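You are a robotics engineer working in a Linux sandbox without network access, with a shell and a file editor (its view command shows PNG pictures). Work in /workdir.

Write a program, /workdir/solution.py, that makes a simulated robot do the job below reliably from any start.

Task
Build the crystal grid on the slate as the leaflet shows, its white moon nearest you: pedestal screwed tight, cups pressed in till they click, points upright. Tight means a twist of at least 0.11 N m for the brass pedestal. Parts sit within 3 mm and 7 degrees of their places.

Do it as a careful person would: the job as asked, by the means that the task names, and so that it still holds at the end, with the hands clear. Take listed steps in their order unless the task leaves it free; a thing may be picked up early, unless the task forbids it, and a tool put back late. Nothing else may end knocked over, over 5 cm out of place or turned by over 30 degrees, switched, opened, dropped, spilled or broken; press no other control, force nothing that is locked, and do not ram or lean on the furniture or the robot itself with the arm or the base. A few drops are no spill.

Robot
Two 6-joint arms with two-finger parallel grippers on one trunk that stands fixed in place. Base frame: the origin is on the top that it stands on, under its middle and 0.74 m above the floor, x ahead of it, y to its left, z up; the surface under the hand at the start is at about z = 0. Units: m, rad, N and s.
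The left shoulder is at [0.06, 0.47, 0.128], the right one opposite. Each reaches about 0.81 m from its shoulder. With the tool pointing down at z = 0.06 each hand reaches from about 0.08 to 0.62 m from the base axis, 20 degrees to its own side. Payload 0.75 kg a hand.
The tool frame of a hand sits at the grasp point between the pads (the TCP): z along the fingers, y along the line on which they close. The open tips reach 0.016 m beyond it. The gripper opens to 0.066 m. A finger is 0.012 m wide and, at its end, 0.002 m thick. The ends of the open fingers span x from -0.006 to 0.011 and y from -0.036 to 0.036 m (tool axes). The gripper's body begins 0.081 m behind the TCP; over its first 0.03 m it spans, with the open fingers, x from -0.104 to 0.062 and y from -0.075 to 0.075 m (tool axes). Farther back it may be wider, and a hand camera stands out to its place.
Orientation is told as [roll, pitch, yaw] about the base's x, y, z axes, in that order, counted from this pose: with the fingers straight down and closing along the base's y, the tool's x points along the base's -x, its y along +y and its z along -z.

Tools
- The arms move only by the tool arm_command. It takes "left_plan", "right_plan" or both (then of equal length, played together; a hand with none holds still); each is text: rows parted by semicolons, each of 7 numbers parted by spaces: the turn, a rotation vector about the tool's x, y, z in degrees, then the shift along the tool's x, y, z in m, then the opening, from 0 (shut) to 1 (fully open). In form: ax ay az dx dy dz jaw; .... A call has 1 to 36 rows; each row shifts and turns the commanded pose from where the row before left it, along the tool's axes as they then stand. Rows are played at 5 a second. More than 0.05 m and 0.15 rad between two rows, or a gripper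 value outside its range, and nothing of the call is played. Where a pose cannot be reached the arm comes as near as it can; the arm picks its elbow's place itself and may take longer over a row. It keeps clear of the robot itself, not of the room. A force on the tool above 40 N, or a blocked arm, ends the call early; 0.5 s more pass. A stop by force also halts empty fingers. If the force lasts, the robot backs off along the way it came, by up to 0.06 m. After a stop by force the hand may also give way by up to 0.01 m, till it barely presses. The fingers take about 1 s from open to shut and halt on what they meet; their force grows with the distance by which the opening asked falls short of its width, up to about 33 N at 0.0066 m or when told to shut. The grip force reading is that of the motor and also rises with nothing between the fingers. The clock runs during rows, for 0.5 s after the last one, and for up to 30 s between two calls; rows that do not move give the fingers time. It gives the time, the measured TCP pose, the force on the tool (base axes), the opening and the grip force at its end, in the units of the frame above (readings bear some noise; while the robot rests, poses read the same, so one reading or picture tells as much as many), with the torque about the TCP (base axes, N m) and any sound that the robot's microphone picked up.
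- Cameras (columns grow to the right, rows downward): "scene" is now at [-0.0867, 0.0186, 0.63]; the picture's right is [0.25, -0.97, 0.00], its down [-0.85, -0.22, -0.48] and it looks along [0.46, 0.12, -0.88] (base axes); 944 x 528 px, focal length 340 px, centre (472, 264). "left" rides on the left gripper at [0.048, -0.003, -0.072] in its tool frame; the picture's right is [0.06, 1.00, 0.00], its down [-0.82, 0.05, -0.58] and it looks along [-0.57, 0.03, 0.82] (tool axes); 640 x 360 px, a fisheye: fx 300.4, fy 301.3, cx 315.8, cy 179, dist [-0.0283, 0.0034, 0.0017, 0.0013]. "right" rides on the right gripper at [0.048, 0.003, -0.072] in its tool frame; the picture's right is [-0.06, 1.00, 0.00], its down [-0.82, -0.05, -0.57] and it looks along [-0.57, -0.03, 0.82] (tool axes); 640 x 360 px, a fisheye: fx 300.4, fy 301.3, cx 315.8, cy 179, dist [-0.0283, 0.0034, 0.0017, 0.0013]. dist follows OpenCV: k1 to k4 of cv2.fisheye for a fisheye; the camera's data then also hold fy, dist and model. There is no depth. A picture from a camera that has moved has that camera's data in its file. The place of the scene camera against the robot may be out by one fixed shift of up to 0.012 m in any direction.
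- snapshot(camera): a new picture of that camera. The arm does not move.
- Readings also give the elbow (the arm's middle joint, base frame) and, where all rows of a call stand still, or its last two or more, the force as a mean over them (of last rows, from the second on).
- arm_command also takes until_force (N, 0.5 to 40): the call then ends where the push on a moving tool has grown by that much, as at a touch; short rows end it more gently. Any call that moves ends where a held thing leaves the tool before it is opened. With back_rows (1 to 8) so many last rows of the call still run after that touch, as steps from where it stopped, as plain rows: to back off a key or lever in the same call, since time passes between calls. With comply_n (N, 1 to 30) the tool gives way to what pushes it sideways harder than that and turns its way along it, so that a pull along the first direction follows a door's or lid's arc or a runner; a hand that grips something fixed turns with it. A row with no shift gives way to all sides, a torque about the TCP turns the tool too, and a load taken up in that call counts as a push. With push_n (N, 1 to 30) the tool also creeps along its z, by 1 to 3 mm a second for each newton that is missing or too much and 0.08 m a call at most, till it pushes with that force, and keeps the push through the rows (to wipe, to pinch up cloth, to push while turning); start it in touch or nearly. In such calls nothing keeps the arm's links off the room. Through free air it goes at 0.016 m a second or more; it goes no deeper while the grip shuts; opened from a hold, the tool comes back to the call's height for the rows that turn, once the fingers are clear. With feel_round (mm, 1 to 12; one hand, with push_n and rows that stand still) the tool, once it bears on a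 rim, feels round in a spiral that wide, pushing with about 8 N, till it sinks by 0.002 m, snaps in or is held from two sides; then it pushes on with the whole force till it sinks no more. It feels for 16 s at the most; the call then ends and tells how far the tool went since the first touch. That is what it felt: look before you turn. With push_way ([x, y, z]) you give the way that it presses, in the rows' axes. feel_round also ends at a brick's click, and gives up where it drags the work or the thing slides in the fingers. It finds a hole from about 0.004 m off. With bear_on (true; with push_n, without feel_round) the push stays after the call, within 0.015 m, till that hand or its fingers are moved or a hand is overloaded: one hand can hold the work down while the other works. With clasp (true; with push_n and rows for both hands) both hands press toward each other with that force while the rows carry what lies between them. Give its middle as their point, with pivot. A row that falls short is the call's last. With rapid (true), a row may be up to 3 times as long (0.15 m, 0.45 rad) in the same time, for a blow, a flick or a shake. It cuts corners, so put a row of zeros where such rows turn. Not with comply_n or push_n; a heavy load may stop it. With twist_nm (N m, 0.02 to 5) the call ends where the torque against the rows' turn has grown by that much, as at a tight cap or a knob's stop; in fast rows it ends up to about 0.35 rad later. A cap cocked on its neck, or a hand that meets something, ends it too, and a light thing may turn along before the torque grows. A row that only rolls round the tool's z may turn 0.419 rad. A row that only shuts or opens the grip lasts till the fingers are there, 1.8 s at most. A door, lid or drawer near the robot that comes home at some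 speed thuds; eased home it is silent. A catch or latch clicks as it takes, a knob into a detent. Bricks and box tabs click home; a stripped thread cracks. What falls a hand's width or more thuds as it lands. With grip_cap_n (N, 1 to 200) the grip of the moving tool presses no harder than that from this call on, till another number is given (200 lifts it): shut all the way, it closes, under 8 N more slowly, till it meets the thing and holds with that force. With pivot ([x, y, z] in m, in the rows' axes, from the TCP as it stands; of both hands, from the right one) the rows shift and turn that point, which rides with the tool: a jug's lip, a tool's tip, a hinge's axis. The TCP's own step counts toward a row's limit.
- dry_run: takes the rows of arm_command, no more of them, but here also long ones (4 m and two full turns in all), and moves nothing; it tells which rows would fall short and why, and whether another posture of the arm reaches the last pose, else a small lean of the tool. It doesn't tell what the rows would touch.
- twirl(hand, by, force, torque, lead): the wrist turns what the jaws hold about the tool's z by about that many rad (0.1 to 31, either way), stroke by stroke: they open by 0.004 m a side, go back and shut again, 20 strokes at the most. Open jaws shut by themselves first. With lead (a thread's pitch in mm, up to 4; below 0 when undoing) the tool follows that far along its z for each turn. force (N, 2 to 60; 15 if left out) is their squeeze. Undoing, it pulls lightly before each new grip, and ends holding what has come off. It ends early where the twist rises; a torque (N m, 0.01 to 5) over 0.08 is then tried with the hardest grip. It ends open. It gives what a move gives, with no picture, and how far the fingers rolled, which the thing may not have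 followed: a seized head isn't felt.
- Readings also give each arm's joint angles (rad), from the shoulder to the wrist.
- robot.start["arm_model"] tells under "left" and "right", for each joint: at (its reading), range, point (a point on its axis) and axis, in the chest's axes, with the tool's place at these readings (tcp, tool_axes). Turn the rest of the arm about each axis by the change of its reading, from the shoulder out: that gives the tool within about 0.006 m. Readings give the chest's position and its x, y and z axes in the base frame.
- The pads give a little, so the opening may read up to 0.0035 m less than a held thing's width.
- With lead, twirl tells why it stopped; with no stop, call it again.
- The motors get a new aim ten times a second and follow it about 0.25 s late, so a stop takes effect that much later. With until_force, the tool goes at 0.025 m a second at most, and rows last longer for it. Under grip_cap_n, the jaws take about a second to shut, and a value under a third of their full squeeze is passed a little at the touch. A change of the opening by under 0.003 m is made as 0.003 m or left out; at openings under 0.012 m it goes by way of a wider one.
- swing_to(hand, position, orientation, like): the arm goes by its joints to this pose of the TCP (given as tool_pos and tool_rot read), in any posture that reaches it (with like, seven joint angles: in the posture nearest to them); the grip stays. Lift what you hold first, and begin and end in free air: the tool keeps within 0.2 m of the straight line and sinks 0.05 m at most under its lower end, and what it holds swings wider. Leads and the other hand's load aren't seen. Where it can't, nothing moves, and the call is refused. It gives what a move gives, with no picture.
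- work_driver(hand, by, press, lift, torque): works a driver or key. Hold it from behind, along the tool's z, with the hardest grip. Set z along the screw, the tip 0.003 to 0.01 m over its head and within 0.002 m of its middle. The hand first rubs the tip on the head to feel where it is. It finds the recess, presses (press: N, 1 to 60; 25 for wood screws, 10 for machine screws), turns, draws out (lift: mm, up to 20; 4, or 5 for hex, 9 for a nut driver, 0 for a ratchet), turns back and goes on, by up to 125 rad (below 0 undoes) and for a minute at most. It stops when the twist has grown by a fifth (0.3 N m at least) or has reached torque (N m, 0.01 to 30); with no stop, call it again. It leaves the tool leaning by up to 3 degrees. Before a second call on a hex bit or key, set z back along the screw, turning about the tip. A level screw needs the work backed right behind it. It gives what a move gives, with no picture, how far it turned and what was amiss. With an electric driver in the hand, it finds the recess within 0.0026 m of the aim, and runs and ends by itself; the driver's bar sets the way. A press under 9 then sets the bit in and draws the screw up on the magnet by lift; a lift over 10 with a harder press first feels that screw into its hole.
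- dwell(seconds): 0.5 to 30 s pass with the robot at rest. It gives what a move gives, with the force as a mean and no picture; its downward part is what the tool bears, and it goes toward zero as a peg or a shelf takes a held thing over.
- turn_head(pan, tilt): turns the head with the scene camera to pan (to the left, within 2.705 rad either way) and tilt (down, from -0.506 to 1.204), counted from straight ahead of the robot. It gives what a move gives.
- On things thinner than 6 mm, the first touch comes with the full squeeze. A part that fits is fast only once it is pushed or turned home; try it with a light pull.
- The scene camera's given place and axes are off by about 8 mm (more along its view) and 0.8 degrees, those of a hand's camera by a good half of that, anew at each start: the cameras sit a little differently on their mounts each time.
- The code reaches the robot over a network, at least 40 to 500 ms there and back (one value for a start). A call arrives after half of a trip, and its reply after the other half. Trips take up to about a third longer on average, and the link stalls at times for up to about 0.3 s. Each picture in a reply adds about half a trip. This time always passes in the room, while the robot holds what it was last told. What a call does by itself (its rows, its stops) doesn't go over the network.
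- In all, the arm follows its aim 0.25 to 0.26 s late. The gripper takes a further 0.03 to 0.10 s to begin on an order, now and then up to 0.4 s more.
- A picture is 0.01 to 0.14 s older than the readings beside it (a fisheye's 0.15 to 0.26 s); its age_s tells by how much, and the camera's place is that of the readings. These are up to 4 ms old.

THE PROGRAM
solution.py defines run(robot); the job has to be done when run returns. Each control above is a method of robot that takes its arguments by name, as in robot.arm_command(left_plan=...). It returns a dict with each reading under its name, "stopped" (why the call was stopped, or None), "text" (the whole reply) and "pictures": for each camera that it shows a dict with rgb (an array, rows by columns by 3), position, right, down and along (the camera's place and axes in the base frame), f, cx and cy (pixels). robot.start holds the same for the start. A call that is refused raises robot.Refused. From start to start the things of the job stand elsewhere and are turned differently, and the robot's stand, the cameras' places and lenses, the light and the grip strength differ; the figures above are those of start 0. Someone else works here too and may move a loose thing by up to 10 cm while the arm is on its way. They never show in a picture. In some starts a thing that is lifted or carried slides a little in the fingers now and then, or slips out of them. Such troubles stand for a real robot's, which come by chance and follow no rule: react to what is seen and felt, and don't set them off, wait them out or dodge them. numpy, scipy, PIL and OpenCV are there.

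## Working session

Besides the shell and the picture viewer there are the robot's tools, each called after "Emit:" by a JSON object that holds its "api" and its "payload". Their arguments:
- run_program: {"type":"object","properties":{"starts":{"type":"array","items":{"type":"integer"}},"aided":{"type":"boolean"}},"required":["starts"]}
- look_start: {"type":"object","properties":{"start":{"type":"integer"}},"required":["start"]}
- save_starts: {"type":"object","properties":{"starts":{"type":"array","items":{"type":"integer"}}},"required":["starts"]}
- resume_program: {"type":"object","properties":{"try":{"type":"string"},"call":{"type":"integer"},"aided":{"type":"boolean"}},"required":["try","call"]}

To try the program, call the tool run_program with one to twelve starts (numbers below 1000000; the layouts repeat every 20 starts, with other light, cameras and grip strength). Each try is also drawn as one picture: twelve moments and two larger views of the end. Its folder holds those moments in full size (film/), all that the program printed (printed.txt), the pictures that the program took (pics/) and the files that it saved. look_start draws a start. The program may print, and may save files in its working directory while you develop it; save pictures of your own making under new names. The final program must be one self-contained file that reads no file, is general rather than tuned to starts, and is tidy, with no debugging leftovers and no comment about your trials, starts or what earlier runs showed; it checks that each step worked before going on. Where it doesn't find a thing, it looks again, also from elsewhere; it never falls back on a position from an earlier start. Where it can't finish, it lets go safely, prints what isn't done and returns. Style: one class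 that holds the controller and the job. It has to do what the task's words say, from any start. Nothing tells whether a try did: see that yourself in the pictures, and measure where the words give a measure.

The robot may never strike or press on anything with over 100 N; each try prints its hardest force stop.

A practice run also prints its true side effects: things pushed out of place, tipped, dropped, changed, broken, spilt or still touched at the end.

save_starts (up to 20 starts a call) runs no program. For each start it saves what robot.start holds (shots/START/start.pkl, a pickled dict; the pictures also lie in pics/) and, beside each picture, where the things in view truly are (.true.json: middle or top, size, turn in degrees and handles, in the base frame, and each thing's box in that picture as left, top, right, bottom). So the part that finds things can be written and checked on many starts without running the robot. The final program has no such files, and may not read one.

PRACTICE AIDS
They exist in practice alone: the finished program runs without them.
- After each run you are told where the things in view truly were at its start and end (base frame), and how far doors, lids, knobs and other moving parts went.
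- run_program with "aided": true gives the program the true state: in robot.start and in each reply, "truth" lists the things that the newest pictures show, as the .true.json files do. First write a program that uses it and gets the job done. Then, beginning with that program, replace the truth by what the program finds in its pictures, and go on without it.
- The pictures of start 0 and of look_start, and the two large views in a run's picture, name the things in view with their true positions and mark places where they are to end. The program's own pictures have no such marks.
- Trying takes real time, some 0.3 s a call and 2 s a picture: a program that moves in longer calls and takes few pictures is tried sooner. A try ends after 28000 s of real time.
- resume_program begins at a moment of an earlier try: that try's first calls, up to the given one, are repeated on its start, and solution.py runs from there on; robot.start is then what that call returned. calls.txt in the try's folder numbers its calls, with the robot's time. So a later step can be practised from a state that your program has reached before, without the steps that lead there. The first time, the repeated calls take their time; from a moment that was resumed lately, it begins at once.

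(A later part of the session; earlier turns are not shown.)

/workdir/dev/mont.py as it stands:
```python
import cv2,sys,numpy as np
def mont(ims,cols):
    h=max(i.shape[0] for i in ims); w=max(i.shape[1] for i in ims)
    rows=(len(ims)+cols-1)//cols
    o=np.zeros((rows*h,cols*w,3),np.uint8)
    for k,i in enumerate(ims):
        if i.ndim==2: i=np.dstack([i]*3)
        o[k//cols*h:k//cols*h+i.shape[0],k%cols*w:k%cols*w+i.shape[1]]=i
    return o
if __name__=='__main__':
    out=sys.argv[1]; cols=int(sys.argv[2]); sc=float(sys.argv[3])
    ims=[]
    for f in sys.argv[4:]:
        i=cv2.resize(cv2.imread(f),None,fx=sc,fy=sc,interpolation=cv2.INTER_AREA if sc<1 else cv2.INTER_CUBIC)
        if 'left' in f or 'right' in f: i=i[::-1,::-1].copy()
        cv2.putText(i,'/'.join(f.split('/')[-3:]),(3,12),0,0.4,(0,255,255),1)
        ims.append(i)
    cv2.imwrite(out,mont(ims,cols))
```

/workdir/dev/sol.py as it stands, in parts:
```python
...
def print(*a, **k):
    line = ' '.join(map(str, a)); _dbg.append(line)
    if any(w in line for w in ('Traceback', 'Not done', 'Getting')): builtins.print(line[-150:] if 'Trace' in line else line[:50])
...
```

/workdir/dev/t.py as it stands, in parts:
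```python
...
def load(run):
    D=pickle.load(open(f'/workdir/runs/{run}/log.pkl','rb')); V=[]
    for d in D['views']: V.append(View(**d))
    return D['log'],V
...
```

```bash
cd /workdir && cat src/40_hand.py src/50_ctl.py
```

```text
# ---------------------------------------------------------------- the hand

@functools.lru_cache
def hand_balls(opening):
    """Balls (x, y, z, radius) that fill the gripper and its wedge-like fingers, in the tool's frame."""
    balls = [(x, y, -96, 20) for x in range(-90, 51, 20) for y in range(-60, 61, 20)]
    balls += [(52, y, -82, 22) for y in (-10, 10)]
    for back in np.r_[1:14:2, 17:34:4, 40:89:8]:
        radius = min(1 + 0.23 * back, 13.5)
        balls += [(PADS[0] / MM + x, side * (opening / MM / 2 + radius), FINGER_TIPS / MM - back, radius)
                  for x in np.linspace(-1, 1, 5) * (5 + 0.2 * back) for side in (-1, 1)]
    return np.array(balls) * MM


def gaps_between_hands(tool, opening, other_tool, other_opening):
    """How far each ball of one hand is from the other hand."""
    balls, others = hand_balls(opening), hand_balls(other_opening)
    distances = cdist(apply(tool, balls[:, :3]), apply(other_tool, others[:, :3]))
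    return (distances - others[:, 3]).min(axis=1) - balls[:, 3]


def crowding(gaps):
    """What it costs to come as near to things as that."""
    return 0.01 * (np.maximum(4 - gaps / MM, 0) ** 2).sum()


def pitch_of(held):
    """The angle between the fingers and the axis of a part that they hold."""
    return tilt_of(FINGERS_DOWN @ held)


def ways_to_hold(shape, pitches, depths=(0,)):
    """Poses of a part in the tool's frame that have its sides squarely between the pads."""
    rolls = np.arange(0, 360, 30 if shape is POINT else 15) * DEG
    return [pose(PADS + UP * depth, LEFT * pitch) @ FINGERS_DOWN
            @ pose(-UP * (shape.top if abs(pitch) < 45 * DEG else shape.waist)[0], UP * roll)
            for pitch, roll, depth in itertools.product(pitches, rolls, depths)]


def ways_to_pinch():
    """Poses of a part in the tool's frame that have its two ends between the pads."""
    return [pose(PADS, AHEAD * side * 90 * DEG) @ pose(turn=UP * roll * DEG)
            for side in (-1, 1) for roll in range(0, 360, 10)]


def by_its_ends(shape, held):
    return not shape.rolls and abs(held[1, 2]) > 0.8


def grasp_of(shape, held):
    """Where along its axis the pads should have a part that they hold so, and its width there."""
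    if by_its_ends(shape, held):
        return 0, shape.height
    return shape.top if pitch_of(held) < 45 * DEG else shape.waist


def awkwardness(shape, held):
    """What it costs to hold a part so: by its ends, askew, by two edges, or with the very tips."""
    if by_its_ends(shape, held):
        return 6
    # From this pitch on, the other hand has room to take the part by its top.
    roomy = 114 if shape is CUP else 85
    askew = np.interp(pitch_of(held) / DEG, (0, 20, 40, roomy - 15, roomy, roomy + 25),
                      (0, 0.5, 5, 5, 1.5, 0.7))
    by_edges = shape is POINT and np.sin(3 * np.arctan2(held[1, 0], held[1, 1])) ** 2
    off_the_pads = norm(apply(held, UP * grasp_of(shape, held)[0]) - PADS)
    return askew * (not shape.rolls) + by_edges + 0.25 * off_the_pads / MM


def tools_at(position, point=PADS):
    """Tool poses, turned and leant in many ways, that have a point of theirs at a position."""
    return [hand_pose(position, yaw * DEG) @ pose(turn=LEFT * lean * DEG) @ pose(-point)
            for yaw in range(0, 360, 15) for lean in range(-36, 37, 6)]


class CrystalGrid:
    """Drives the two arms and builds the grid. Its world frame is the slate's at the start."""

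    def __init__(self, robot):
        self.robot = robot
        self.readings = dict(robot.start)
        self.clicks = 0
        self.arms = {name: self.describe_arm(name) for name in SIDE}
        self.head = SimpleNamespace(foot=np.eye(4), grey=None)
        self.slate = np.eye(4)
        self.leaflet = self.fixtures = np.zeros((0, 3))
        self.chance = np.random.default_rng(0)
        self.parts = [SimpleNamespace(name=f"{colour} {shape.name}", shape=shape, colour=colour,
                                      seat=pose(place + UP * shape.seated), where=None, not_at=[],
                                      strayed=False, fixed=False, done=False, setbacks=0)
                      for shape, colours, places in STEPS for colour, place in zip(colours, places)]

    # ------------------------------------------------------------ the controller

    def describe_arm(self, name):
        """An arm's model, with room for its errors, its aim and what it holds."""
        start = self.robot.start
        model = start["arm_model"][name]
        chest = np.array(start["chest position"])
        tool = pose(chest + model["tcp"],
                    Rotation.from_matrix(np.transpose(model["tool_axes"])).as_rotvec())
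        chain = SimpleNamespace(axes=unit(np.array(model["axis"])[REAL_JOINTS]),
                                points=np.array(model["point"])[REAL_JOINTS] + chest,
                                angles=np.array(model["at"])[REAL_JOINTS],
                                limits=np.array(model["range"])[REAL_JOINTS], tool=tool)
        mount = inv(self.read_tool(name)) @ given_pose(start["pictures"][name])
        return SimpleNamespace(
            name=name, side=SIDE[name], chain=chain, given_mount=mount,
            foot=np.eye(4), offsets=np.zeros(6), mount=mount, grey=None,
            angles=chain.angles, aim=chain.angles, aim_known=False, heading=np.zeros(6),
            bias=np.zeros(6), parked=False, blocked=[],
            opening=FULL_OPENING, part=None, held=None, tries=0)

    def read_tool(self, name):
        turn = Rotation.from_euler("xyz", self.readings[name + "_tool_rot"]).as_rotvec()
        return pose(self.readings[name + "_tool_pos"], turn) @ FINGERS_DOWN

    def call(self, control, **arguments):
        """Works one of the robot's controls and takes note of the readings and of clicks."""
        try:
            reply = getattr(self.robot, control)(**arguments)
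        except self.robot.Refused as refusal:
            raise Setback(f"{control} was refused: {refusal}") from refusal
        self.readings.update(reply)
        self.clicks += any(line.startswith("heard") and ("snap" in line or "click" in line)
                           for line in reply["text"].splitlines())
        for name, arm in self.arms.items():
            coarse = np.array(self.readings[name + "_joint angles"])[REAL_JOINTS]
            fine = inverse(arm.chain, self.read_tool(name), coarse)
            arm.angles = coarse if fine is None or np.abs(fine - coarse).max() > 0.05 else fine
        return reply

    def check(self, arm, reply):
        """Makes sure that a move ran to its end, and that nothing has left the fingers."""
        trouble = reply["stopped"]
        if trouble or "out of reach" in reply["text"]:
            arm.aim, arm.aim_known = arm.angles - self.trail(arm, arm.angles, 0), False
            arm.blocked.append(self.tool(arm))
            trouble = trouble or f"the {arm.name} arm fell short"
        for hand in self.arms.values():
            if hand.part and self.width(hand) < 10 * MM:
                trouble = f"it slipped out of the {hand.name} hand"
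                self.lose(hand.part)
                hand.part = None
        if trouble:
            raise Setback(trouble)

    def tool(self, arm, angles=None):
        """Where the tool truly is in the world, now or at other joint readings."""
        return arm.foot @ forward(arm.chain, (arm.angles if angles is None else angles) + arm.offsets)[0]

    def width(self, arm):
        return self.readings[arm.name + "_width"]

    def bears_down(self, arm):
        return self.readings[arm.name + "_force"][2] > 8

    def other(self, arm):
        return next(other for other in self.arms.values() if other is not arm)

    def solve(self, arm, tool, near):
        """The joint readings at which the tool truly is at this pose; None if out of reach."""
        angles = inverse(arm.chain, inv(arm.foot) @ tool, near + arm.offsets)
        if angles is None:
            return None
        angles = angles - arm.offsets
        low, high = arm.chain.limits.T
        within = ((angles > low + 0.08) & (angles < high - 0.08)).all()
        return angles if within and angles[1] > -SHOULDER_BACK else None

    def posture(self, arm, tool, wrist=1.5):
        """Joint readings for a pose with the arm neither stretched nor folded up, or None."""
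        balls, shoulder = hand_balls(FULL_OPENING), apply(inv(tool) @ arm.foot, arm.chain.points[1])
        if (norm(balls[:, :3] - shoulder, axis=1) - balls[:, 3]).min() < SHOULDER_ROOM:
            return None
        facing = wrap(self.bearing(arm, tool) - self.bearing(arm, arm.foot @ arm.chain.tool))
        first = arm.chain.angles[0] + arm.chain.axes[0, 2] * facing
        angles = self.solve(arm, tool, np.array([first, 0.2, 1.6, 0, wrist, 0]))
        at_ease = (angles is not None and angles[1] > 0.1 - SHOULDER_BACK and angles[2] > 0.6
                   and abs(angles[4]) > 0.3 and abs(angles[5]) < 2.85)
        return angles if at_ease else None

    def bearing(self, arm, where):
        """The direction from an arm's shoulder to a pose."""
        way = where[:3, 3] - apply(arm.foot, arm.chain.points[0])
        return np.arctan2(way[1], way[0])

    def trail(self, arm, angles, heading):
        """How far the joints rest from their aim, by weight and by friction."""
        reach = norm(forward(arm.chain, angles)[0][:2, 3] - arm.chain.points[0, :2])
        sag = np.array([0, 40 * reach, 10, 0, 0, 0])
        friction = np.array([4, 22 * reach, 7, 1.5, 2, 4.5])
        return (sag - friction * heading) / 1000 + arm.bias

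    def play(self, arm, aims):
        """Leads the arm's aim through these joint angles, in rows as long as are allowed."""
        rows, last = [], arm.aim
        for aim in aims:
            way = forward(arm.chain, (last + aim) / 2)[1] @ (aim - last)
            most = 0.14 if np.any(aim[:5] != last[:5]) else 0.4
            count = int(max(norm(way[:3]) / 0.047, norm(way[3:]) / most)) + 1
            for ahead in np.linspace(last, aim, count + 1)[1:]:
                step = gap(inv(forward(arm.chain, last)[0]) @ forward(arm.chain, ahead)[0], np.eye(4))
                row = [*step[3:] / DEG, *step[:3], arm.opening / FULL_OPENING]
                rows.append((" ".join(f"{value:.6f}" for value in row), ahead))
                last = ahead
        arm.parked = False
        for first in range(0, len(rows), 36):
            plan, reached = zip(*rows[first:first + 36])
            reply = self.call("arm_command", **{arm.name + "_plan": "; ".join(plan)})
            arm.aim = reached[-1]
            self.check(arm, reply)

    def move(self, arm, *goals, speed=0.2, rest=0, free=True):
        """Takes the tool along straight lines through true poses."""
        start, angles, aims = self.tool(arm), arm.angles, []
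        for goal in goals:
            way = gap(goal, start)
            count = int(max(norm(way[:3]) / min(speed / 5, 0.036), norm(way[3:]) / 0.11)) + 1
            for index in range(1, count + 1):
                ahead = self.solve(arm, nudge(start, way * index / count), angles)
                if ahead is None:
                    raise Setback(f"the {arm.name} arm does not reach there")
                arm.heading = np.clip((ahead - angles) * count / 0.002, -1, 1)
                aims.append(ahead - self.trail(arm, ahead, arm.heading))
                angles = ahead
            start = goal
        self.play(arm, aims + aims[-1:] * rest)
        if free and not self.bears_down(arm):
            arm.bias = np.clip(arm.bias + 0.4 * (arm.angles - angles), -0.02, 0.02)

    def settle(self, arm, goal, within=0.6 * MM):
        """Inches the tool onto a pose that it has nearly reached, unless it meets something."""
        for _ in range(6):
            miss = gap(inv(goal) @ self.tool(arm), np.eye(4))
            there = norm(miss[:2]) < within and abs(miss[2]) < within + MM and norm(miss[3:]) < DEG
            if there or self.bears_down(arm):
                return
            self.move(arm, goal, speed=0.05)

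    def press(self, arm, goal, *forces):
        """Aims beyond a pose so that the soft joints push down there with these forces, one a row."""
        angles = inverse(arm.chain, inv(arm.foot) @ goal, arm.angles + arm.offsets) - arm.offsets
        lever = UP @ arm.foot[:3, :3] @ forward(arm.chain, angles + arm.offsets)[1][:3]
        rest = angles - self.trail(arm, angles, arm.heading)
        self.play(arm, [rest - lever * force / JOINT_STIFFNESS for force in forces])

    def grip(self, arm, opening):
        arm.opening = min(opening, FULL_OPENING)
        self.play(arm, [arm.aim])

    def swing(self, arm, angles):
        """Goes to a posture by the joints, which also makes the arm's aim known."""
        aim = angles - self.trail(arm, angles, 0)
        tool = forward(arm.chain, aim)[0]
        turn = Rotation.from_matrix((tool @ FINGERS_DOWN)[:3, :3]).as_euler("xyz")
        reply = self.call("swing_to", hand=arm.name, position=tool[:3, 3].tolist(),
                          orientation=turn.tolist(), like=np.insert(aim, 2, 0).tolist())
        arm.aim, arm.aim_known, arm.parked = aim, True, False
        self.check(arm, reply)

    def sweep(self, arm, end):
        """Goes to a posture in free air, even one that has the wrist bent the other way."""
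        aims = [angles - self.trail(arm, angles, 0) for angles in level_path(arm.chain, arm.angles, end)]
        self.play(arm, aims[1:] + aims[-1:] * 2)
        print('  sweep', end * 10, (arm.angles - end) * 1e3, np.abs(np.diff(aims, axis=0)).max(axis=0) * 100) #DBG

    def look(self, arm=None):
        """A new view from a hand's camera, or from the head's."""
        name = arm.name if arm else "scene"
        picture = self.call("snapshot", camera=name)["pictures"][name]
        if arm is None:
            return make_view(picture, self.head.foot @ given_pose(picture), grey=self.head.grey, tool=None)
        tool = self.tool(arm)
        return make_view(picture, tool @ arm.mount, grey=arm.grey, tool=tool, width=self.width(arm))

    def calibrate(self, arm):
        """Learns the arm's and its camera's errors from views of the slate."""
        sightings, greys, foot, errors = [], [], arm.foot, np.zeros(len(ARM_DOUBT))

        def adopt(values):
            arm.foot = nudge(np.eye(4), values[:6]) @ foot
            arm.offsets = np.r_[0, values[6:11]]
            arm.mount = nudge(arm.given_mount, values[11:])

        def misses(step):
            adopt(errors + step)
            return np.concatenate([(errors + step) / ARM_DOUBT] + [
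                gap(camera @ inv(arm.mount), self.tool(arm, angles)) * trust
                / np.repeat([0.15 * MM, 0.05 * DEG], 3) for angles, camera, trust in sightings])

        for x, y, z, yaw, roll, pitch in CALIBRATION_POSES:
            self.move(arm, hand_pose((x, y * arm.side, z), yaw * arm.side, (roll * arm.side, pitch)), rest=2)
            view = self.look(arm)
            slate, agreeing = find_slate(view, self.slate, 0.06, np.arange(-2, 3) * 3 * DEG, 0.6)
            if agreeing > 500 and (len(sightings) < 4 or norm(slate[:3, 3]) < 5 * MM):
                view.pose = inv(slate) @ view.pose
                sightings.append((arm.angles, view.pose, min(1.0, agreeing / 2000)))
                greys.append(slate_grey(view))
                for _ in range(3):
                    value, jacobian = slopes(misses, len(errors))
                    errors -= np.linalg.lstsq(jacobian, value, rcond=None)[0]
                adopt(errors)
            print(arm.name, agreeing, gap(slate, np.eye(4)) * U, round((misses(0) ** 2).sum())) #DBG
        if len(sightings) < 5 or norm(misses(0)) > 30:
            adopt(0 * errors)
            raise Setback(f"the {arm.name} hand does not see the slate clearly")
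        arm.grey = np.median(greys, axis=0)

    # ------------------------------------------------------------ moving about

    def surroundings(self, without=None):
        """Points on everything that the hands have to keep clear of, and the level below it."""
        points = [self.fixtures, self.leaflet, apply(self.slate, disc(SLATE_RADIUS, 0))]
        points += [apply(part.where, part.shape.skin) for part in self.parts
                   if part.where is not None and part is not without]
        floor = min(MAT_LEVEL, apply(without.where, without.shape.skin)[:, 2].min()) if without else MAT_LEVEL
        return cKDTree(np.vstack(points), balanced_tree=False), max(floor, TABLE_LEVEL)

    def gaps(self, balls, tools, surroundings):
        """How far each ball of a hand is from the surroundings at some tool poses."""
        tree, floor = surroundings
        middles = np.array([apply(tool, balls[:, :3]) for tool in tools])
        distances = tree.query(middles, distance_upper_bound=0.04)[0]
        return np.minimum(distances, middles[..., 2] - floor) - balls[:, 3]

    def choose(self, arm, tools, openings, without=None, extra=0):
        """Which of some tool poses is the handiest that is within reach and clear of things."""
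        leans = np.array([lean_of(tool) for tool in tools])
        twists = np.abs([wrap(yaw_of(tool) - self.bearing(arm, tool)) for tool in tools])
        costs = np.where(leans < MOST_LEAN, 3 * leans + 0.3 * twists + extra, np.inf)
        openings, surroundings = np.broadcast_to(openings, len(tools)), self.surroundings(without)
        best, least = None, 15
        for index in np.argsort(costs):
            if costs[index] > least:
                break
            way_in = [drawn_back(tools[index], distance) for distance in (0, 10 * MM, 25 * MM)]
            gaps = self.gaps(hand_balls(openings[index]), way_in, surroundings)
            alike = [norm(gap(tools[index], tool) / np.repeat([0.1, 0.6], 3)) < 1 for tool in arm.blocked]
            cost = costs[index] + crowding(gaps.min(axis=0)) + 2 * sum(alike)
            if cost < least and all(self.posture(arm, tool) is not None for tool in way_in[::2]):
                best, least = index, cost
        if best is None:
            raise Setback(f"the {arm.name} hand does not get there")
        print('  choose %.2f of %.2f lean %.0f yaw %.0f' % (costs[best], least, tilt_of(tools[best] @ FINGERS_DOWN) / DEG, wrap(yaw_of(tools[best]) - self.bearing(arm, tools[best])) / DEG)) #DBG
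        return best

    def ease(self, arm, tool):
        """The pose leant toward or away from the shoulder by as little as it takes to reach it."""
        across = pose(turn=UP * self.bearing(arm, tool))[:3, 1]
        for lean in sorted(np.arange(-42, 43, 3) * DEG, key=abs):
            leant = nudge(tool, np.r_[0, 0, 0, across * lean])
            if self.posture(arm, leant) is not None:
                return leant
        raise Setback(f"the {arm.name} arm does not reach there")

    def travel(self, arm, goal):
        """Takes the hand and its load up, across as low as is clear, and down to a pose."""
        goal, balls, surroundings = self.ease(arm, goal), hand_balls(self.width(arm)), self.surroundings()
        if arm.part:
            balls = np.vstack([balls, np.c_[apply(arm.held, arm.part.shape.skin[:150]), np.zeros(150)]])
        if arm.angles[4] < 0.3 or lean_of(self.tool(arm)) > MOST_LEAN + 3 * DEG:
            self.sweep(arm, self.posture(arm, self.ease(arm, raised(goal, MEETING[2] - goal[2, 3]))))
        end, distance = self.posture(arm, goal), norm(gap(goal, self.tool(arm))[:3])
        count = int(max(distance / 0.025, np.abs(end - arm.angles).max() / 0.1)) + 2
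        path = [self.tool(arm, angles) for angles in np.linspace(arm.angles, end, count)]
        levels = np.linspace(path[0][2, 3], goal[2, 3], count)
        for plateau in np.arange(min(levels.min(), 0.15), 0.16, 0.008):
            route = [raised(tool, max(level, plateau) - tool[2, 3]) for tool, level in zip(path, levels)]
            if self.gaps(balls, route, surroundings).min() > 14 * MM:
                break
        speed = 0.1 if arm.part and arm.part.shape.rolls else 0.2
        self.move(arm, *(self.ease(arm, tool) for tool in route), goal, speed=speed, rest=2)

    def parking(self, arm):
        return arm.foot @ hand_pose(PARKING * (1, arm.side, 1))

    def park(self, arm):
        if not arm.parked and self.tool(arm)[2, 3] > MEETING[2] - 0.03:
            self.sweep(arm, self.posture(arm, self.parking(arm)))
        elif not arm.parked:
            self.travel(arm, self.parking(arm))
        arm.parked = True
```

```bash
cd /workdir && sed -n 1,305p src/60_job.py
```

```text
    # ------------------------------------------------------------ keeping track of things

    def lose(self, part):
        part.where, part.strayed, part.done = None, True, False

    def track_slate(self, view, reach=0.0):
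        """Follows the slate, which is loose, and the parts on it; tells whether it was seen."""
        slate, agreeing = find_slate(view, self.slate, reach, np.arange(-10, 10) * 3 * DEG)
        print('  slate', gap(slate, np.eye(4)) * U, agreeing) #DBG
        by_hand = view.tool is not None
        seen = agreeing > (500 if by_hand else 250)
        if seen and (by_hand or np.abs(apply(slate, HOLES) - apply(self.slate, HOLES)).max() > 8 * MM):
            self.slate = pose(slate[:3, 3], UP * yaw_of(slate))
            for part in self.parts:
                if part.done or part.fixed:
                    part.where = self.slate @ part.seat
        return seen

    def tinted(self, view, part):
        """Rates a view's pixels: 1 with a part's colour, -0.5 without, 0 where other things are."""
        view.tint = 1.5 * colour_match(view, part.colour) - 0.5
        others = [apply(other.where, 1.1 * other.shape.skin) for other in self.parts
                  if other is not part and other.where is not None]
        for points in filter(len, others + [apply(self.slate, MOON), self.leaflet]):
            pixels = np.round(to_pixels(view, points)).astype(np.int32)
            cv2.fillConvexPoly(view.tint, cv2.convexHull(pixels), 0)
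        return view

    def spot(self, view, part):
        """Looks all over a view for a part's colour and size, and notes roughly where it is."""
        shape = part.shape
        turns = [0 * UP] + [90 * DEG * spoke for spoke in SPOKES[:6] if part.strayed]
        poses = [pose(blob, turn) for blob in find_blobs(self.tinted(view, part), shape)
                 if all(norm(blob[:2] - place) > 20 * MM for place in part.not_at) for turn in turns]
        if poses:
            bare = part.strayed | (shape.skin[:, 2] > shape.rack - shape.stored + 3 * MM)
            shown = SimpleNamespace(skin=shape.skin[bare], radius=shape.radius)
            where, = best_shifts(cover, [view], shown, poses, grid(2 * MM, 16 * MM, 16 * MM, 0), 1)
            print('  spot', part.name, where[:3, 3] / MM, len(poses), '%.2f' % cover([view], shown, where)[0]); self.sc = cover([view], shown, where)[0] #DBG
            if cover([view], shown, where)[0] > 0.15:
                part.where = where

    def lost_parts(self):
        """The parts to look for, those with the most telling colours first."""
        lost = [part for part in self.parts if part.where is None and not self.carrier(part)]
        return sorted(lost, key=lambda part: part.colour == "brass")

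    def survey(self):
        """Checks from the head that the parts are where they were, and finds those that aren't."""
        for arm in self.arms.values():
            self.park(arm)
        view = self.look()
        self.tag(what='scene') #DBG
        self.track_slate(view, 0.12)
        for part in self.parts:
            if part.where is not None and not part.fixed:
                nearby = grid(2 * MM, 4 * MM, 4 * MM, 0)
                if cover([self.tinted(view, part)], part.shape, part.where, nearby).max() < 0.1:
                    print('  gone', part.name) #DBG
                    self.lose(part)
                    part.setbacks += 1
        for part in self.lost_parts():
            self.spot(view, part)

    def scout(self, wanted):
        """Looks over the table with each hand in turn, till the wanted parts are found."""
        for arm, (x, y) in itertools.product(self.arms.values(), LOOKOUTS):
            if all(part.where is not None for part in wanted):
                return
            self.park(self.other(arm))
            view = self.view_of(arm, np.array([x, y * arm.side, 0]), 0.15, 0)
            for part in self.lost_parts():
                self.spot(view, part)
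        missing = [part for part in wanted if part.where is None]
        for part in missing:
            part.not_at.clear()
        if missing:
            raise Setback("not to be seen: " + ", ".join(part.name for part in missing))

    def view_of(self, arm, position, distance, aside):
        """Looks at a position with a hand, from above and from a little to one side."""
        tools = [drawn_back(tool, distance, aside) for tool in tools_at(position)]
        self.travel(arm, tools[self.choose(arm, tools, arm.opening)])
        return self.look(arm)

    def study(self, arm, part):
        """Measures a part's pose: by one view where it stands as expected, else by three."""
        shape, views = part.shape, []
        for aside in (-0.06, 0.06, 0):
            views.append(self.tinted(self.view_of(arm, part.where[:3, 3], 0.075, aside * arm.side), part))
            self.tag(what='far', where=part.where) #DBG
            if not part.strayed:
                shifts, doubt = grid(1.2 * MM, 12 * MM, 12 * MM, 0), spread((3, 3, 0.3), (0.5, 0.5, 5))
                where, score = search_part(views, shape, spins(shape, part.where), shifts, doubt)
                print('  far ', gap(where, part.where) * U, '%.2f %.2f' % (score, cover(views, shape, where)[0])); self.tag(where=where) #DBG
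                if score > GOOD_LIKENESS:
                    break
                part.strayed = True
        else:
            where, score = search_fallen_part(views, shape, part.where[:3, 3])
            print('  STUDY', part.name, where[:3, 3] / MM, 'tilt %.0f' % (tilt_of(where) / DEG), '%.2f %.2f' % (score, cover(views, shape, where)[0])); self.tag(what='study', where=where, rough=part.where) #DBG
        if score < FAIR_LIKENESS or cover(views, shape, where)[0] < -0.2:
            part.not_at.append(part.where[:2, 3])
            self.lose(part)
            raise Setback("it is not where it was seen")
        part.where = pose(where[:3, 3]) if shape.rolls else where
        return views

    def check_hold(self, arm):
        """Measures how a part lies in the fingers, where it may have slid; gives the view."""
        view, shape = self.look(arm), arm.part.shape
        doubt = spread((2, 0.5, 2), (0.5, 4, 0.5), view.tool)
        where, score = search_part([view], shape, [view.tool @ arm.held], grid(MM, 0, 0, 0), doubt)
        slid = [view.tool @ pose(PADS, LEFT * pitch * DEG) @ pose(-PADS) @ spun
                for pitch in range(-30, 31, 6) for spun in spins(shape, arm.held)[::4]]
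        shifts = grid(1.2 * MM, 12 * MM, 0, 12 * MM) @ view.tool[:3, :3].T
        elsewhere, other_score = search_part([view], shape, slid, shifts, doubt, 4)
        print('  held', gap(FINGERS_DOWN @ arm.held, np.eye(4))[:3] / MM, '->', gap(inv(view.tool) @ where, arm.held) * U, '%.2f' % score, '|', gap(inv(view.tool) @ elsewhere, arm.held) * U, '%.2f' % other_score, 'w %.1f' % (view.width * 1e3), 'SLID' if other_score > 1.2 * score else ''); self.tag(what='held', where=where, elsewhere=elsewhere, held=arm.held) #DBG
        arm.held = inv(view.tool) @ (elsewhere if other_score > 1.2 * score else where)
        return view

    # ------------------------------------------------------------ taking a part

    def take(self, arm, part, where, held, views):
        """From close by, measures a part once more and grips it in the given way."""
        shape, views = part.shape, views + [self.look(arm)]
        w0 = where #DBG
        where, _ = search_part(views, shape, [where], grid(1.2 * MM, 4 * MM, 4 * MM, 4 * MM),
                               spread(3, 5 if part.strayed else (0.5, 0.5, 5)))
        print('  near', gap(where, w0) * U, '%.2f' % likeness(views[-1:], shape, where)[0]); self.tag(what='near', where=where) #DBG
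        if likeness(views[-1:], shape, where)[0] < FAIR_LIKENESS:
            raise Setback("it has moved")
        goal = where @ inv(held)
        self.move(arm, goal, speed=0.05)
        self.settle(arm, goal, 0.8 * MM)
        self.say('at grasp', arm, goal) #DBG
        self.grip(arm, 0)
        self.say('gripped', arm, goal) #DBG
        width = grasp_of(shape, held)[1]
        if not width - 5 * MM < self.width(arm) < max(width, 2 * shape.radius) + 0.5 * MM:
            raise Setback("the fingers missed it")
        arm.part, arm.held, arm.tries, part.where = part, held.copy(), 0, None
        arm.held[[0, 2], 3] = (inv(self.tool(arm)) @ where)[[0, 2], 3]

    def hold_costs(self, arm, part, ways):
        """What each way to hold a part costs; a seat that is far off takes a leaning hand."""
        over_seat = raised(self.slate @ part.seat, 0.07)
        lean = lean_of(self.ease(arm, hand_pose(over_seat[:3, 3], self.bearing(arm, over_seat))))
        costs = np.array([awkwardness(part.shape, held) for held in ways])
        if lean > DEG and not part.shape.rolls:
            costs += [30 * max(1.2 * lean + held[0, 2], 0) * (pitch_of(held) < MOST_PITCH) for held in ways]
        return costs + self.chance.uniform(0, 0.3 * part.setbacks, len(ways))

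    def pick(self, arm, part, views):
        """Lifts a part in the best way that the things around it allow."""
        shape = part.shape
        ways = ways_to_hold(shape, np.arange(-180, 180, 6) * DEG, (0, 3 * MM)) + ways_to_pinch()
        tools = [part.where @ inv(held) for held in ways]
        openings = [min(grasp_of(shape, held)[1] + (12 if part.strayed else 18) * MM, FULL_OPENING)
                    for held in ways]
        costs = self.hold_costs(arm, part, ways)
        best = self.choose(arm, tools, openings, part, costs)
        print('  grip pitch %.0f cost %.2f' % (pitch_of(ways[best]) / DEG, costs[best]), 'ENDS' * bool(by_its_ends(shape, ways[best]))) #DBG
        arm.opening = openings[best]
        self.travel(arm, drawn_back(tools[best], 25 * MM))
        self.take(arm, part, part.where, ways[best], views)
        self.move(arm, raised(self.tool(arm), 20 * MM), speed=0.05, free=False)

    def set_down(self, arm):
        """Lays the held part gently on the mat, where there is the most room around it."""
        part = arm.part
        places = grid(10 * MM, 0.1, 0.11, 0) + (0, 0.22 * arm.side, MAT_LEVEL)
        place = places[self.surroundings()[0].query(places)[0].argmax()]
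        lying = FINGERS_DOWN @ arm.held
        lying[:3, 3] = 0
        lying = pose(place - UP * apply(lying, part.shape.skin)[:, 2].min()) @ lying
        tools = [nudge(lying, np.r_[0, 0, 0, UP * spin * DEG]) @ inv(arm.held) for spin in range(0, 360, 15)]
        goal = tools[self.choose(arm, tools, self.width(arm) + 15 * MM)]
        self.travel(arm, raised(goal, 20 * MM))
        self.move(arm, goal, speed=0.02, free=False)
        part.where, part.strayed = goal @ arm.held, True
        self.let_go(arm)
        self.back_off(arm)

    def plan_meeting(self, giver, taker, held):
        """Postures in which one hand offers its part over the slate and the other looks at it."""
        taking = giver.held @ inv(held)
        facing, plans = taking[:3, 2], []
        between = UP + facing + 0.2 * AHEAD * (facing[2] < -0.95)
        level = Rotation.align_vectors([-giver.side * LEFT, -UP], unit(np.array([UP - facing, between])))[0]
        for lean, roll, yaw in itertools.product((-0.7, 0, 0.7), (-0.3, 0, 0.3), (-0.4, 0, 0.4)):
            offer = (pose(MEETING, UP * yaw) @ pose(turn=(roll, lean, 0)) @ pose(turn=level.as_rotvec())
                     @ pose(-giver.held[:3, 3]))
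            if max(lean_of(offer), lean_of(offer @ taking)) > 100 * DEG:
                continue
            for wrist, other_wrist in itertools.product((1, -1), repeat=2):
                postures = [self.posture(giver, offer, wrist),
                            self.posture(taker, drawn_back(offer @ taking, 0.07, 0.04), other_wrist),
                            self.posture(taker, offer @ taking, other_wrist),
                            self.posture(giver, drawn_back(offer, 0.05), wrist)]
                if all(angles is not None for angles in postures):
                    strain = sum(abs(angles[3]) + 1 / abs(np.sin(angles[4])) for angles in postures)
                    strain += 2 * norm(postures[1] - postures[2]) + self.chance.uniform(0, giver.part.setbacks)
                    plans.append((strain, postures))
        for _, (offering, looking, gripping, leaving) in sorted(plans, key=lambda plan: plan[0]):
            print('  meeting', len(plans), '%.1f' % _, offering, looking) #DBG
            if self.way_is_free(taker, looking, offering) and self.way_is_free(giver, leaving, gripping):
                return offering, looking
        return None

    def way_is_free(self, arm, angles, other_angles):
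        """Whether a hand gets from a posture to its parking place well clear of the other one."""
        other = self.tool(self.other(arm), other_angles)
        return all(gaps_between_hands(self.tool(arm, step), 0.04, other, 0.04).min() > 15 * MM
                   for step in level_path(arm.chain, angles, self.posture(arm, self.parking(arm))))

    def hand_over(self, giver):
        """Passes a part to the other hand, which takes it by its top."""
        part, shape, taker = giver.part, giver.part.shape, self.other(giver)
        self.travel(giver, hand_pose(MEETING + LEFT * giver.side * 0.12, self.bearing(giver, pose(MEETING))))
        self.check_hold(giver)
        self.grip(taker, shape.top[1] + 12 * MM)
        ways = ways_to_hold(shape, np.arange(-28, 29, 7) * DEG)
        costs = self.hold_costs(taker, part, ways)
        costs += [crowding(gaps_between_hands(inv(held), taker.opening, inv(giver.held), self.width(giver)))
                  for held in ways]
        for index in np.argsort(costs)[:16]:
            held = ways[index]
            if costs[index] < 6 or index == costs.argmin(): print('  handover cost %.2f' % costs[index], 'pitch %.0f %.0f' % (pitch_of(giver.held) / DEG, pitch_of(held) / DEG), giver.held[:3, 2]) #DBG
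            if costs[index] < 6 and (meeting := self.plan_meeting(giver, taker, held)):
                break
        else:
            self.set_down(giver)
            raise Setback("the hands do not meet")
        for arm, angles in zip((giver, taker), meeting):
            self.sweep(arm, angles)
        self.check_hold(giver)
        view = self.look(taker)
        shifts = grid(1.2 * MM, 12 * MM, 12 * MM, 0) @ view.tool[:3, :3].T
        where, score = search_part([view], shape, [self.tool(giver) @ giver.held], shifts,
                                   spread((3, 3, 1), 3, view.tool))
        print('  offered', gap(where, self.tool(giver) @ giver.held) * U, '%.2f' % score); self.tag(what='offered', where=where, expected=self.tool(giver) @ giver.held) #DBG
        self.move(taker, drawn_back(where @ inv(held), 30 * MM), speed=0.1, rest=2)
        self.take(taker, part, where, held, [view])
        self.look(giver); self.tag(what='both') #DBG
        giver.part = None
        self.back_off(giver)
        self.park(giver)

    # ------------------------------------------------------------ seating a part

    def seating(self, arm):
        """The handiest pose of the held part in its seat, in the slate's frame."""
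        part, shape, seat = arm.part, arm.part.shape, self.slate @ arm.part.seat
        if shape.rolls:
            tools = tools_at(seat[:3, 3], arm.held[:3, 3])
        else:
            tools = [seat @ pose(turn=UP * spin * DEG) @ inv(arm.held)
                     for spin in range(0, 360, 60 if shape is POINT else 15)]
        best = self.choose(arm, [raised(tool, 3 * MM) for tool in tools], self.width(arm) + 14 * MM,
                           extra=self.chance.uniform(0, 0.3 * part.setbacks, len(tools)))
        return inv(self.slate) @ tools[best] @ arm.held

    def line_up(self, arm):
        """Holds the part just over its seat; gives the tool's pose for the seated part."""
        place, shape = self.seating(arm), arm.part.shape
        self.travel(arm, raised(self.slate @ place @ inv(arm.held), shape.entry + 18 * MM))
        view = self.check_hold(arm)
        if not self.track_slate(view):
            self.survey()
            raise Setback("the slate is not where it was")
        goal = self.slate @ (self.seating(arm) if shape.rolls else place) @ inv(arm.held)
        self.move(arm, raised(goal, shape.entry + 3 * MM), speed=0.05)
        self.settle(arm, raised(goal, shape.entry + 2.5 * MM), 1.2 * MM if shape.rolls else 0.6 * MM)
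        self.say('lined up', arm, goal) #DBG
        return goal

    def height_over(self, arm, goal):
        return self.tool(arm)[2, 3] - goal[2, 3]

    def sink(self, arm, goal):
        """Lets the part down into its seat, and rocks it where it catches on the rim."""
        shape, height, catches = arm.part.shape, self.height_over(arm, goal), 0
        while height > shape.sunk:
            aim = max(height - 4 * MM, -MM) - catches * 1.5 * MM
            self.move(arm, raised(goal, aim), speed=0.015, free=False)
            self.say('sink', arm, goal) #DBG
            if self.height_over(arm, goal) > height - MM:
                if height < 7 * MM:
                    return
                catches += 1
                if catches > 3:
                    raise Setback("it does not go into its seat")
                low = raised(goal, height - (2 + catches) * MM)
                rocking = [np.r_[SPOKES[3 * k % 12] * catches * 0.7 * MM, UP * 3 * DEG * (-1) ** k]
                           for k in range(8)]
                self.move(arm, *(nudge(low, step) for step in rocking), low, free=False)
                self.say('rock', arm, goal) #DBG
            height = self.height_over(arm, goal)

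    def let_go(self, arm):
        arm.part = None
        self.press(arm, self.tool(arm), 0)
        self.grip(arm, self.width(arm) + 15 * MM)
```

```bash
cd /workdir && sed -n 330,530p src/60_job.py
```

```text
            self.let_go(arm)
        raise Setback("it does not get tight")

    def around_pedestal(self, arm):
        height = PEDESTAL.seated + PEDESTAL.top[0] + PADS[2] + 1.5 * MM
        return hand_pose(apply(self.slate, UP * height), yaw_of(self.tool(arm)))

    def in_seat(self, part, where, slack=3 * MM):
        miss = where[:3, 3] - (self.slate @ part.seat)[:3, 3]
        return norm(miss) < slack and (part.shape.rolls or tilt_of(where) < 7 * DEG)

    def inspect(self, arm, part):
        """Draws the hand back and looks whether the part sits in its seat."""
        self.move(arm, self.ease(arm, drawn_back(self.tool(arm), 0.05)), speed=0.07, rest=2)
        view = self.tinted(self.look(arm), part)
        self.track_slate(view)
        where, score = search_part([view], part.shape, [self.slate @ part.seat],
                                   grid(1.2 * MM, 5 * MM, 5 * MM, 0), spread((2, 2, 0.3), 1))
        print('  PUT', gap(where, self.slate @ part.seat) * U, '%.2f %.2f' % (score, cover([view], part.shape, where)[0])); self.tag(what='put', where=where) #DBG
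        if score < FAIR_LIKENESS or not self.in_seat(part, where):
            raise Setback("it is not seen in its seat")

    # ------------------------------------------------------------ the job

    def carrier(self, part):
        return next((arm for arm in self.arms.values() if arm.part is part), None)

    def fetch(self, part):
        """Finds a part and, unless it is in its seat already, lifts it; gives the arm at work."""
        self.scout([part])
        arm = self.arms["left" if part.where[1, 3] > 0 else "right"]
        if part.setbacks % 3 == 2 and abs(part.where[1, 3]) < SLATE_RADIUS:
            arm = self.other(arm)
        self.park(self.other(arm))
        views = self.study(arm, part)
        seated = self.in_seat(part, part.where, (6 if part.shape is PEDESTAL else 2.5) * MM)
        if not seated or (part.shape.fastens and not part.fixed):
            part.fixed = False
            self.pick(arm, part, views)
        return arm

    def place(self, arm):
        """Puts the held part into its seat and lets go of it."""
        part, goal = arm.part, self.line_up(arm)
        clicks = self.clicks
        self.sink(arm, goal)
        for force in (12, 18, 24, 30):
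            if part.shape is CUP and self.clicks == clicks:
                self.press(arm, raised(goal, MM), force - 3, force)
                self.say('press %d' % force, arm, goal) #DBG
        part.where = self.slate @ part.seat
        self.let_go(arm)
        if part.shape is CUP and self.clicks == clicks:
            raise Setback("it did not click")
        part.fixed = part.shape.fastens

    def install(self, part):
        """Brings a part from wherever it is now into its seat, and fastens it there."""
        arm = self.carrier(part) or self.fetch(part)
        arm.tries += 1
        if arm.part and (arm.tries > 3 or by_its_ends(part.shape, arm.held)):
            self.set_down(arm)
            raise Setback("it needs a new grip")
        if arm.part and not part.shape.rolls and pitch_of(arm.held) > MOST_PITCH:
            self.hand_over(arm)
            arm = self.other(arm)
        if arm.part:
            self.place(arm)
        elif part.shape is PEDESTAL:
            arm.opening = PEDESTAL.top[1] + 13 * MM
            self.travel(arm, raised(self.around_pedestal(arm), 35 * MM))
        if part.shape is PEDESTAL:
            self.screw_down(arm)
        self.inspect(arm, part)

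    def back_off(self, arm):
        """Takes a hand away from what it may be touching."""
        if not arm.parked:
            if not arm.part:
                self.grip(arm, max(arm.opening, self.width(arm) + 15 * MM))
            goal = (raised if arm.part else drawn_back)(self.tool(arm), 0.05)
            if lean_of(goal) < MOST_LEAN:
                goal = self.ease(arm, goal)
            if self.solve(arm, goal, arm.angles) is not None:
                self.move(arm, goal, speed=0.06, free=False)
            if not arm.aim_known:
                self.swing(arm, arm.angles)

    def recover(self):
        """Frees the hands after a setback and, unless they still hold the part, looks around."""
        for arm in sorted(self.arms.values(), key=lambda arm: arm.part is not None):
            self.back_off(arm)
            if not arm.part:
                self.park(arm)
        if not any(arm.part for arm in self.arms.values()):
            self.survey()

    def get_ready(self, pan, tilt):
        """Finds the slate, calibrates the arms, and finds the parts and what stands around them."""
        for arm in self.arms.values():
            self.swing(arm, self.posture(arm, self.parking(arm)))
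        self.call("turn_head", pan=pan, tilt=tilt)
        self.head.foot = np.eye(4)
        view = self.look()
        slate, agreeing = find_slate(view, pose((0.25, 0, -TABLE_LEVEL)), 0.25, np.arange(-10, 10) * 3 * DEG)
        print(agreeing, slate[:3, 3] / MM) #DBG
        if agreeing < 250:
            raise Setback("the slate is not to be seen")
        self.head.foot, view.pose = inv(slate), inv(slate) @ view.pose
        self.head.grey = view.grey = slate_grey(view)
        if sample(colour_match(view, "white"), to_pixels(view, MOON)).mean() < 0.1:
            raise Setback("the slate's moon is not nearest to the robot")
        self.leaflet = find_leaflet(view)
        print('leaflet', self.leaflet.min(axis=0) / MM, self.leaflet.max(axis=0) / MM) #DBG
        base = inv(pose((*slate[:2, 3], -TABLE_LEVEL), UP * yaw_of(slate)))
        for arm in self.arms.values():
            arm.foot = base
            self.calibrate(arm)
            self.move(arm, self.parking(arm), rest=2)
            arm.parked = True
        self.survey()
        self.scout(self.parts)
        self.note_fixtures(base)
        self.share_out_seats()

    def note_fixtures(self, base):
        """Notes the robot's mast and feet, and the racks under the rows of parts."""
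        mast = [apply(base, 0.035 * SPOKES + UP * height) for height in np.arange(0, 0.4, 0.01)]
        feet = [apply(base, disc(radius, height) + arm.chain.points[0] * (1, 1, 0))
                for arm in self.arms.values() for radius, height in ((0.1, 0.02), (0.07, 0.08))]
        racks = [disc(20 * MM, one.shape.rack) + between * (1, 1, 0)
                 for one, other in itertools.combinations_with_replacement(self.parts, 2)
                 if one.shape is other.shape and norm(gap(one.where, other.where)[:3]) < 0.09
                 for between in np.linspace(one.where[:3, 3], other.where[:3, 3], 5)]
        points = np.vstack(mast + feet + racks)
        self.fixtures = points[np.unique(np.round(points / (2 * MM)), axis=0, return_index=True)[1]]

    def share_out_seats(self):
        """Among parts that are alike, gives each the seat that makes the ways shortest."""
        places = [part.where for part in self.parts]
        ways = [[norm(other.where[:2, 3] - part.seat[:2, 3]) ** 2 + 9 * (other.name != part.name)
                 for other in self.parts] for part in self.parts]
        for part, index in zip(self.parts, linear_sum_assignment(ways)[1]):
            part.where = places[index]

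    def next_part(self):
        """Of the first step that isn't done: a part that is in hand or astray, or a near one."""
        waiting = [part for part in self.parts if not part.done]
        step = [part for part in waiting if part.shape is waiting[0].shape]
        busy = sum(arm.side for arm in self.arms.values() if not arm.parked)
        return min(step, default=None, key=lambda part: (
            not self.carrier(part), not part.strayed, part.where is None or part.where[1, 3] * busy < 0))

    def install_all(self):
        """Installs part after part, trying again after setbacks till a part has had too many."""
        upset = False
        while (part := self.next_part()) and part.setbacks < MOST_SETBACKS:
            self.now = part.name; print('==', part.name, len(self.log)) #DBG
            try:
                if upset:
                    self.recover()
                    upset = False
                    continue
                self.install(part)
                part.done = True
                if not self.next_part():
                    self.survey()
            except Setback as setback:
                print(f"The {part.name}: {setback}.")
                part.setbacks, part.strayed, upset = part.setbacks + 1, True, True

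    def finish(self):
        """Empties and parks the hands as far as that works, and tells what is left to do."""
        for step, arm in itertools.product((self.back_off, self.set_down, self.park), self.arms.values()):
            try:
                if arm.part or step != self.set_down:
                    step(arm)
            except Setback as setback:
                print(f"Clearing the {arm.name} hand: {setback}.")
        undone = [part.name for part in self.parts if not part.done]
        print("Not done: " + ", ".join(undone) if undone else "The crystal grid is built.")

    def build(self):
        for pan, tilt in HEAD_POSES:
            try:
                self.get_ready(pan, tilt)
            except Setback as setback:
                print(f"Getting ready: {setback}.")
            else:
                self.install_all()
                break
        self.finish()


def run(robot):
    CrystalGrid(robot).build()
```

```bash
cd /workdir/dev && cat > f26.py <<'E'
from t import *
import glob,re
np.set_printoptions(precision=2,linewidth=200)
for d in sorted(glob.glob('../runs/'+sys.argv[1]+'_*')):
    L=pickle.load(open(d+'/log.pkl','rb'))['log']; txt=open(d+'/dbg.txt').read()
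    n=int(re.findall(r'(\d+) +\d+s tight',txt)[-1]); arm='left' if 'left_plan' in L[n-1]['k'] else 'right'
    E=[e['o'] for e in L[:n] if arm+'_width' in e['o']]
    back=[e[arm+'_ft_torque'][2] for p,e in zip(E,E[1:]) if abs(e[arm+'_joint angles'][6]-p[arm+'_joint angles'][6])>2 and abs(e[arm+'_joint angles'][0]-p[arm+'_joint angles'][0])<0.02]
    fw=[e[arm+'_ft_torque'][2] for p,e in zip(E,E[1:]) if 0.15<abs(e[arm+'_joint angles'][6]-p[arm+'_joint angles'][6])<0.25 and e[arm+'_width']<0.035]
    print(d[-3:],arm,back,len(fw),np.percentile(fw,[5,25,50,75,95]))
E
python3 f26.py '02[68]'
```

```text
t13 left [-0.04, -0.04, -0.07, -0.08] 89 [0.04 0.07 0.08 0.1  0.12]
t15 left [-0.06, -0.05, -0.08, -0.02] 88 [0.03 0.06 0.08 0.1  0.12]
t16 right [-0.07, -0.06, -0.06, -0.09] 89 [0.05 0.08 0.09 0.11 0.14]
t17 left [-0.04, -0.04, -0.04, -0.05] 89 [0.05 0.07 0.08 0.1  0.12]
t18 left [-0.08, -0.09, -0.08, -0.07] 89 [0.06 0.09 0.1  0.11 0.14]
t19 left [-0.06, -0.02, -0.06, -0.07] 89 [0.06 0.09 0.1  0.11 0.14]
rt5 left [-0.05, -0.05, -0.06, -0.01] 89 [0.04 0.06 0.07 0.09 0.11]
rt6 left [-0.02, -0.02, -0.04, -0.05] 90 [0.04 0.06 0.08 0.09 0.12]
100 left [-0.04, -0.08, -0.11, -0.03] 89 [0.05 0.06 0.08 0.1  0.12]
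101 left [-0.03, -0.04, -0.03, -0.08] 88 [0.05 0.06 0.08 0.09 0.12]
102 left [-0.03, -0.04, -0.06, -0.05] 88 [0.05 0.07 0.08 0.09 0.11]
103 left [-0.04, -0.05, -0.04, -0.1] 89 [0.04 0.07 0.09 0.1  0.12]
104 left [-0.07, -0.03, -0.04, -0.08] 89 [0.04 0.06 0.08 0.09 0.12]
105 left [-0.01, -0.06, -0.03, -0.06] 89 [0.03 0.05 0.07 0.08 0.11]
106 left [-0.07, -0.06, -0.06, -0.02] 88 [0.03 0.06 0.07 0.09 0.11]
107 left [-0.05, -0.08, -0.06, -0.08] 89 [0.06 0.08 0.09 0.11 0.14]
108 left [-0.06, -0.1, -0.07, -0.07] 88 [0.03 0.06 0.07 0.09 0.1 ]
109 left [-0.05, -0.06, -0.03, -0.05] 88 [0.05 0.07 0.08 0.1  0.12]
110 left [-0.05, -0.07, -0.06, -0.04] 89 [0.05 0.08 0.09 0.11 0.13]
111 left [-0.02, -0.07, -0.05, -0.06] 89 [0.04 0.06 0.08 0.09 0.11]
```

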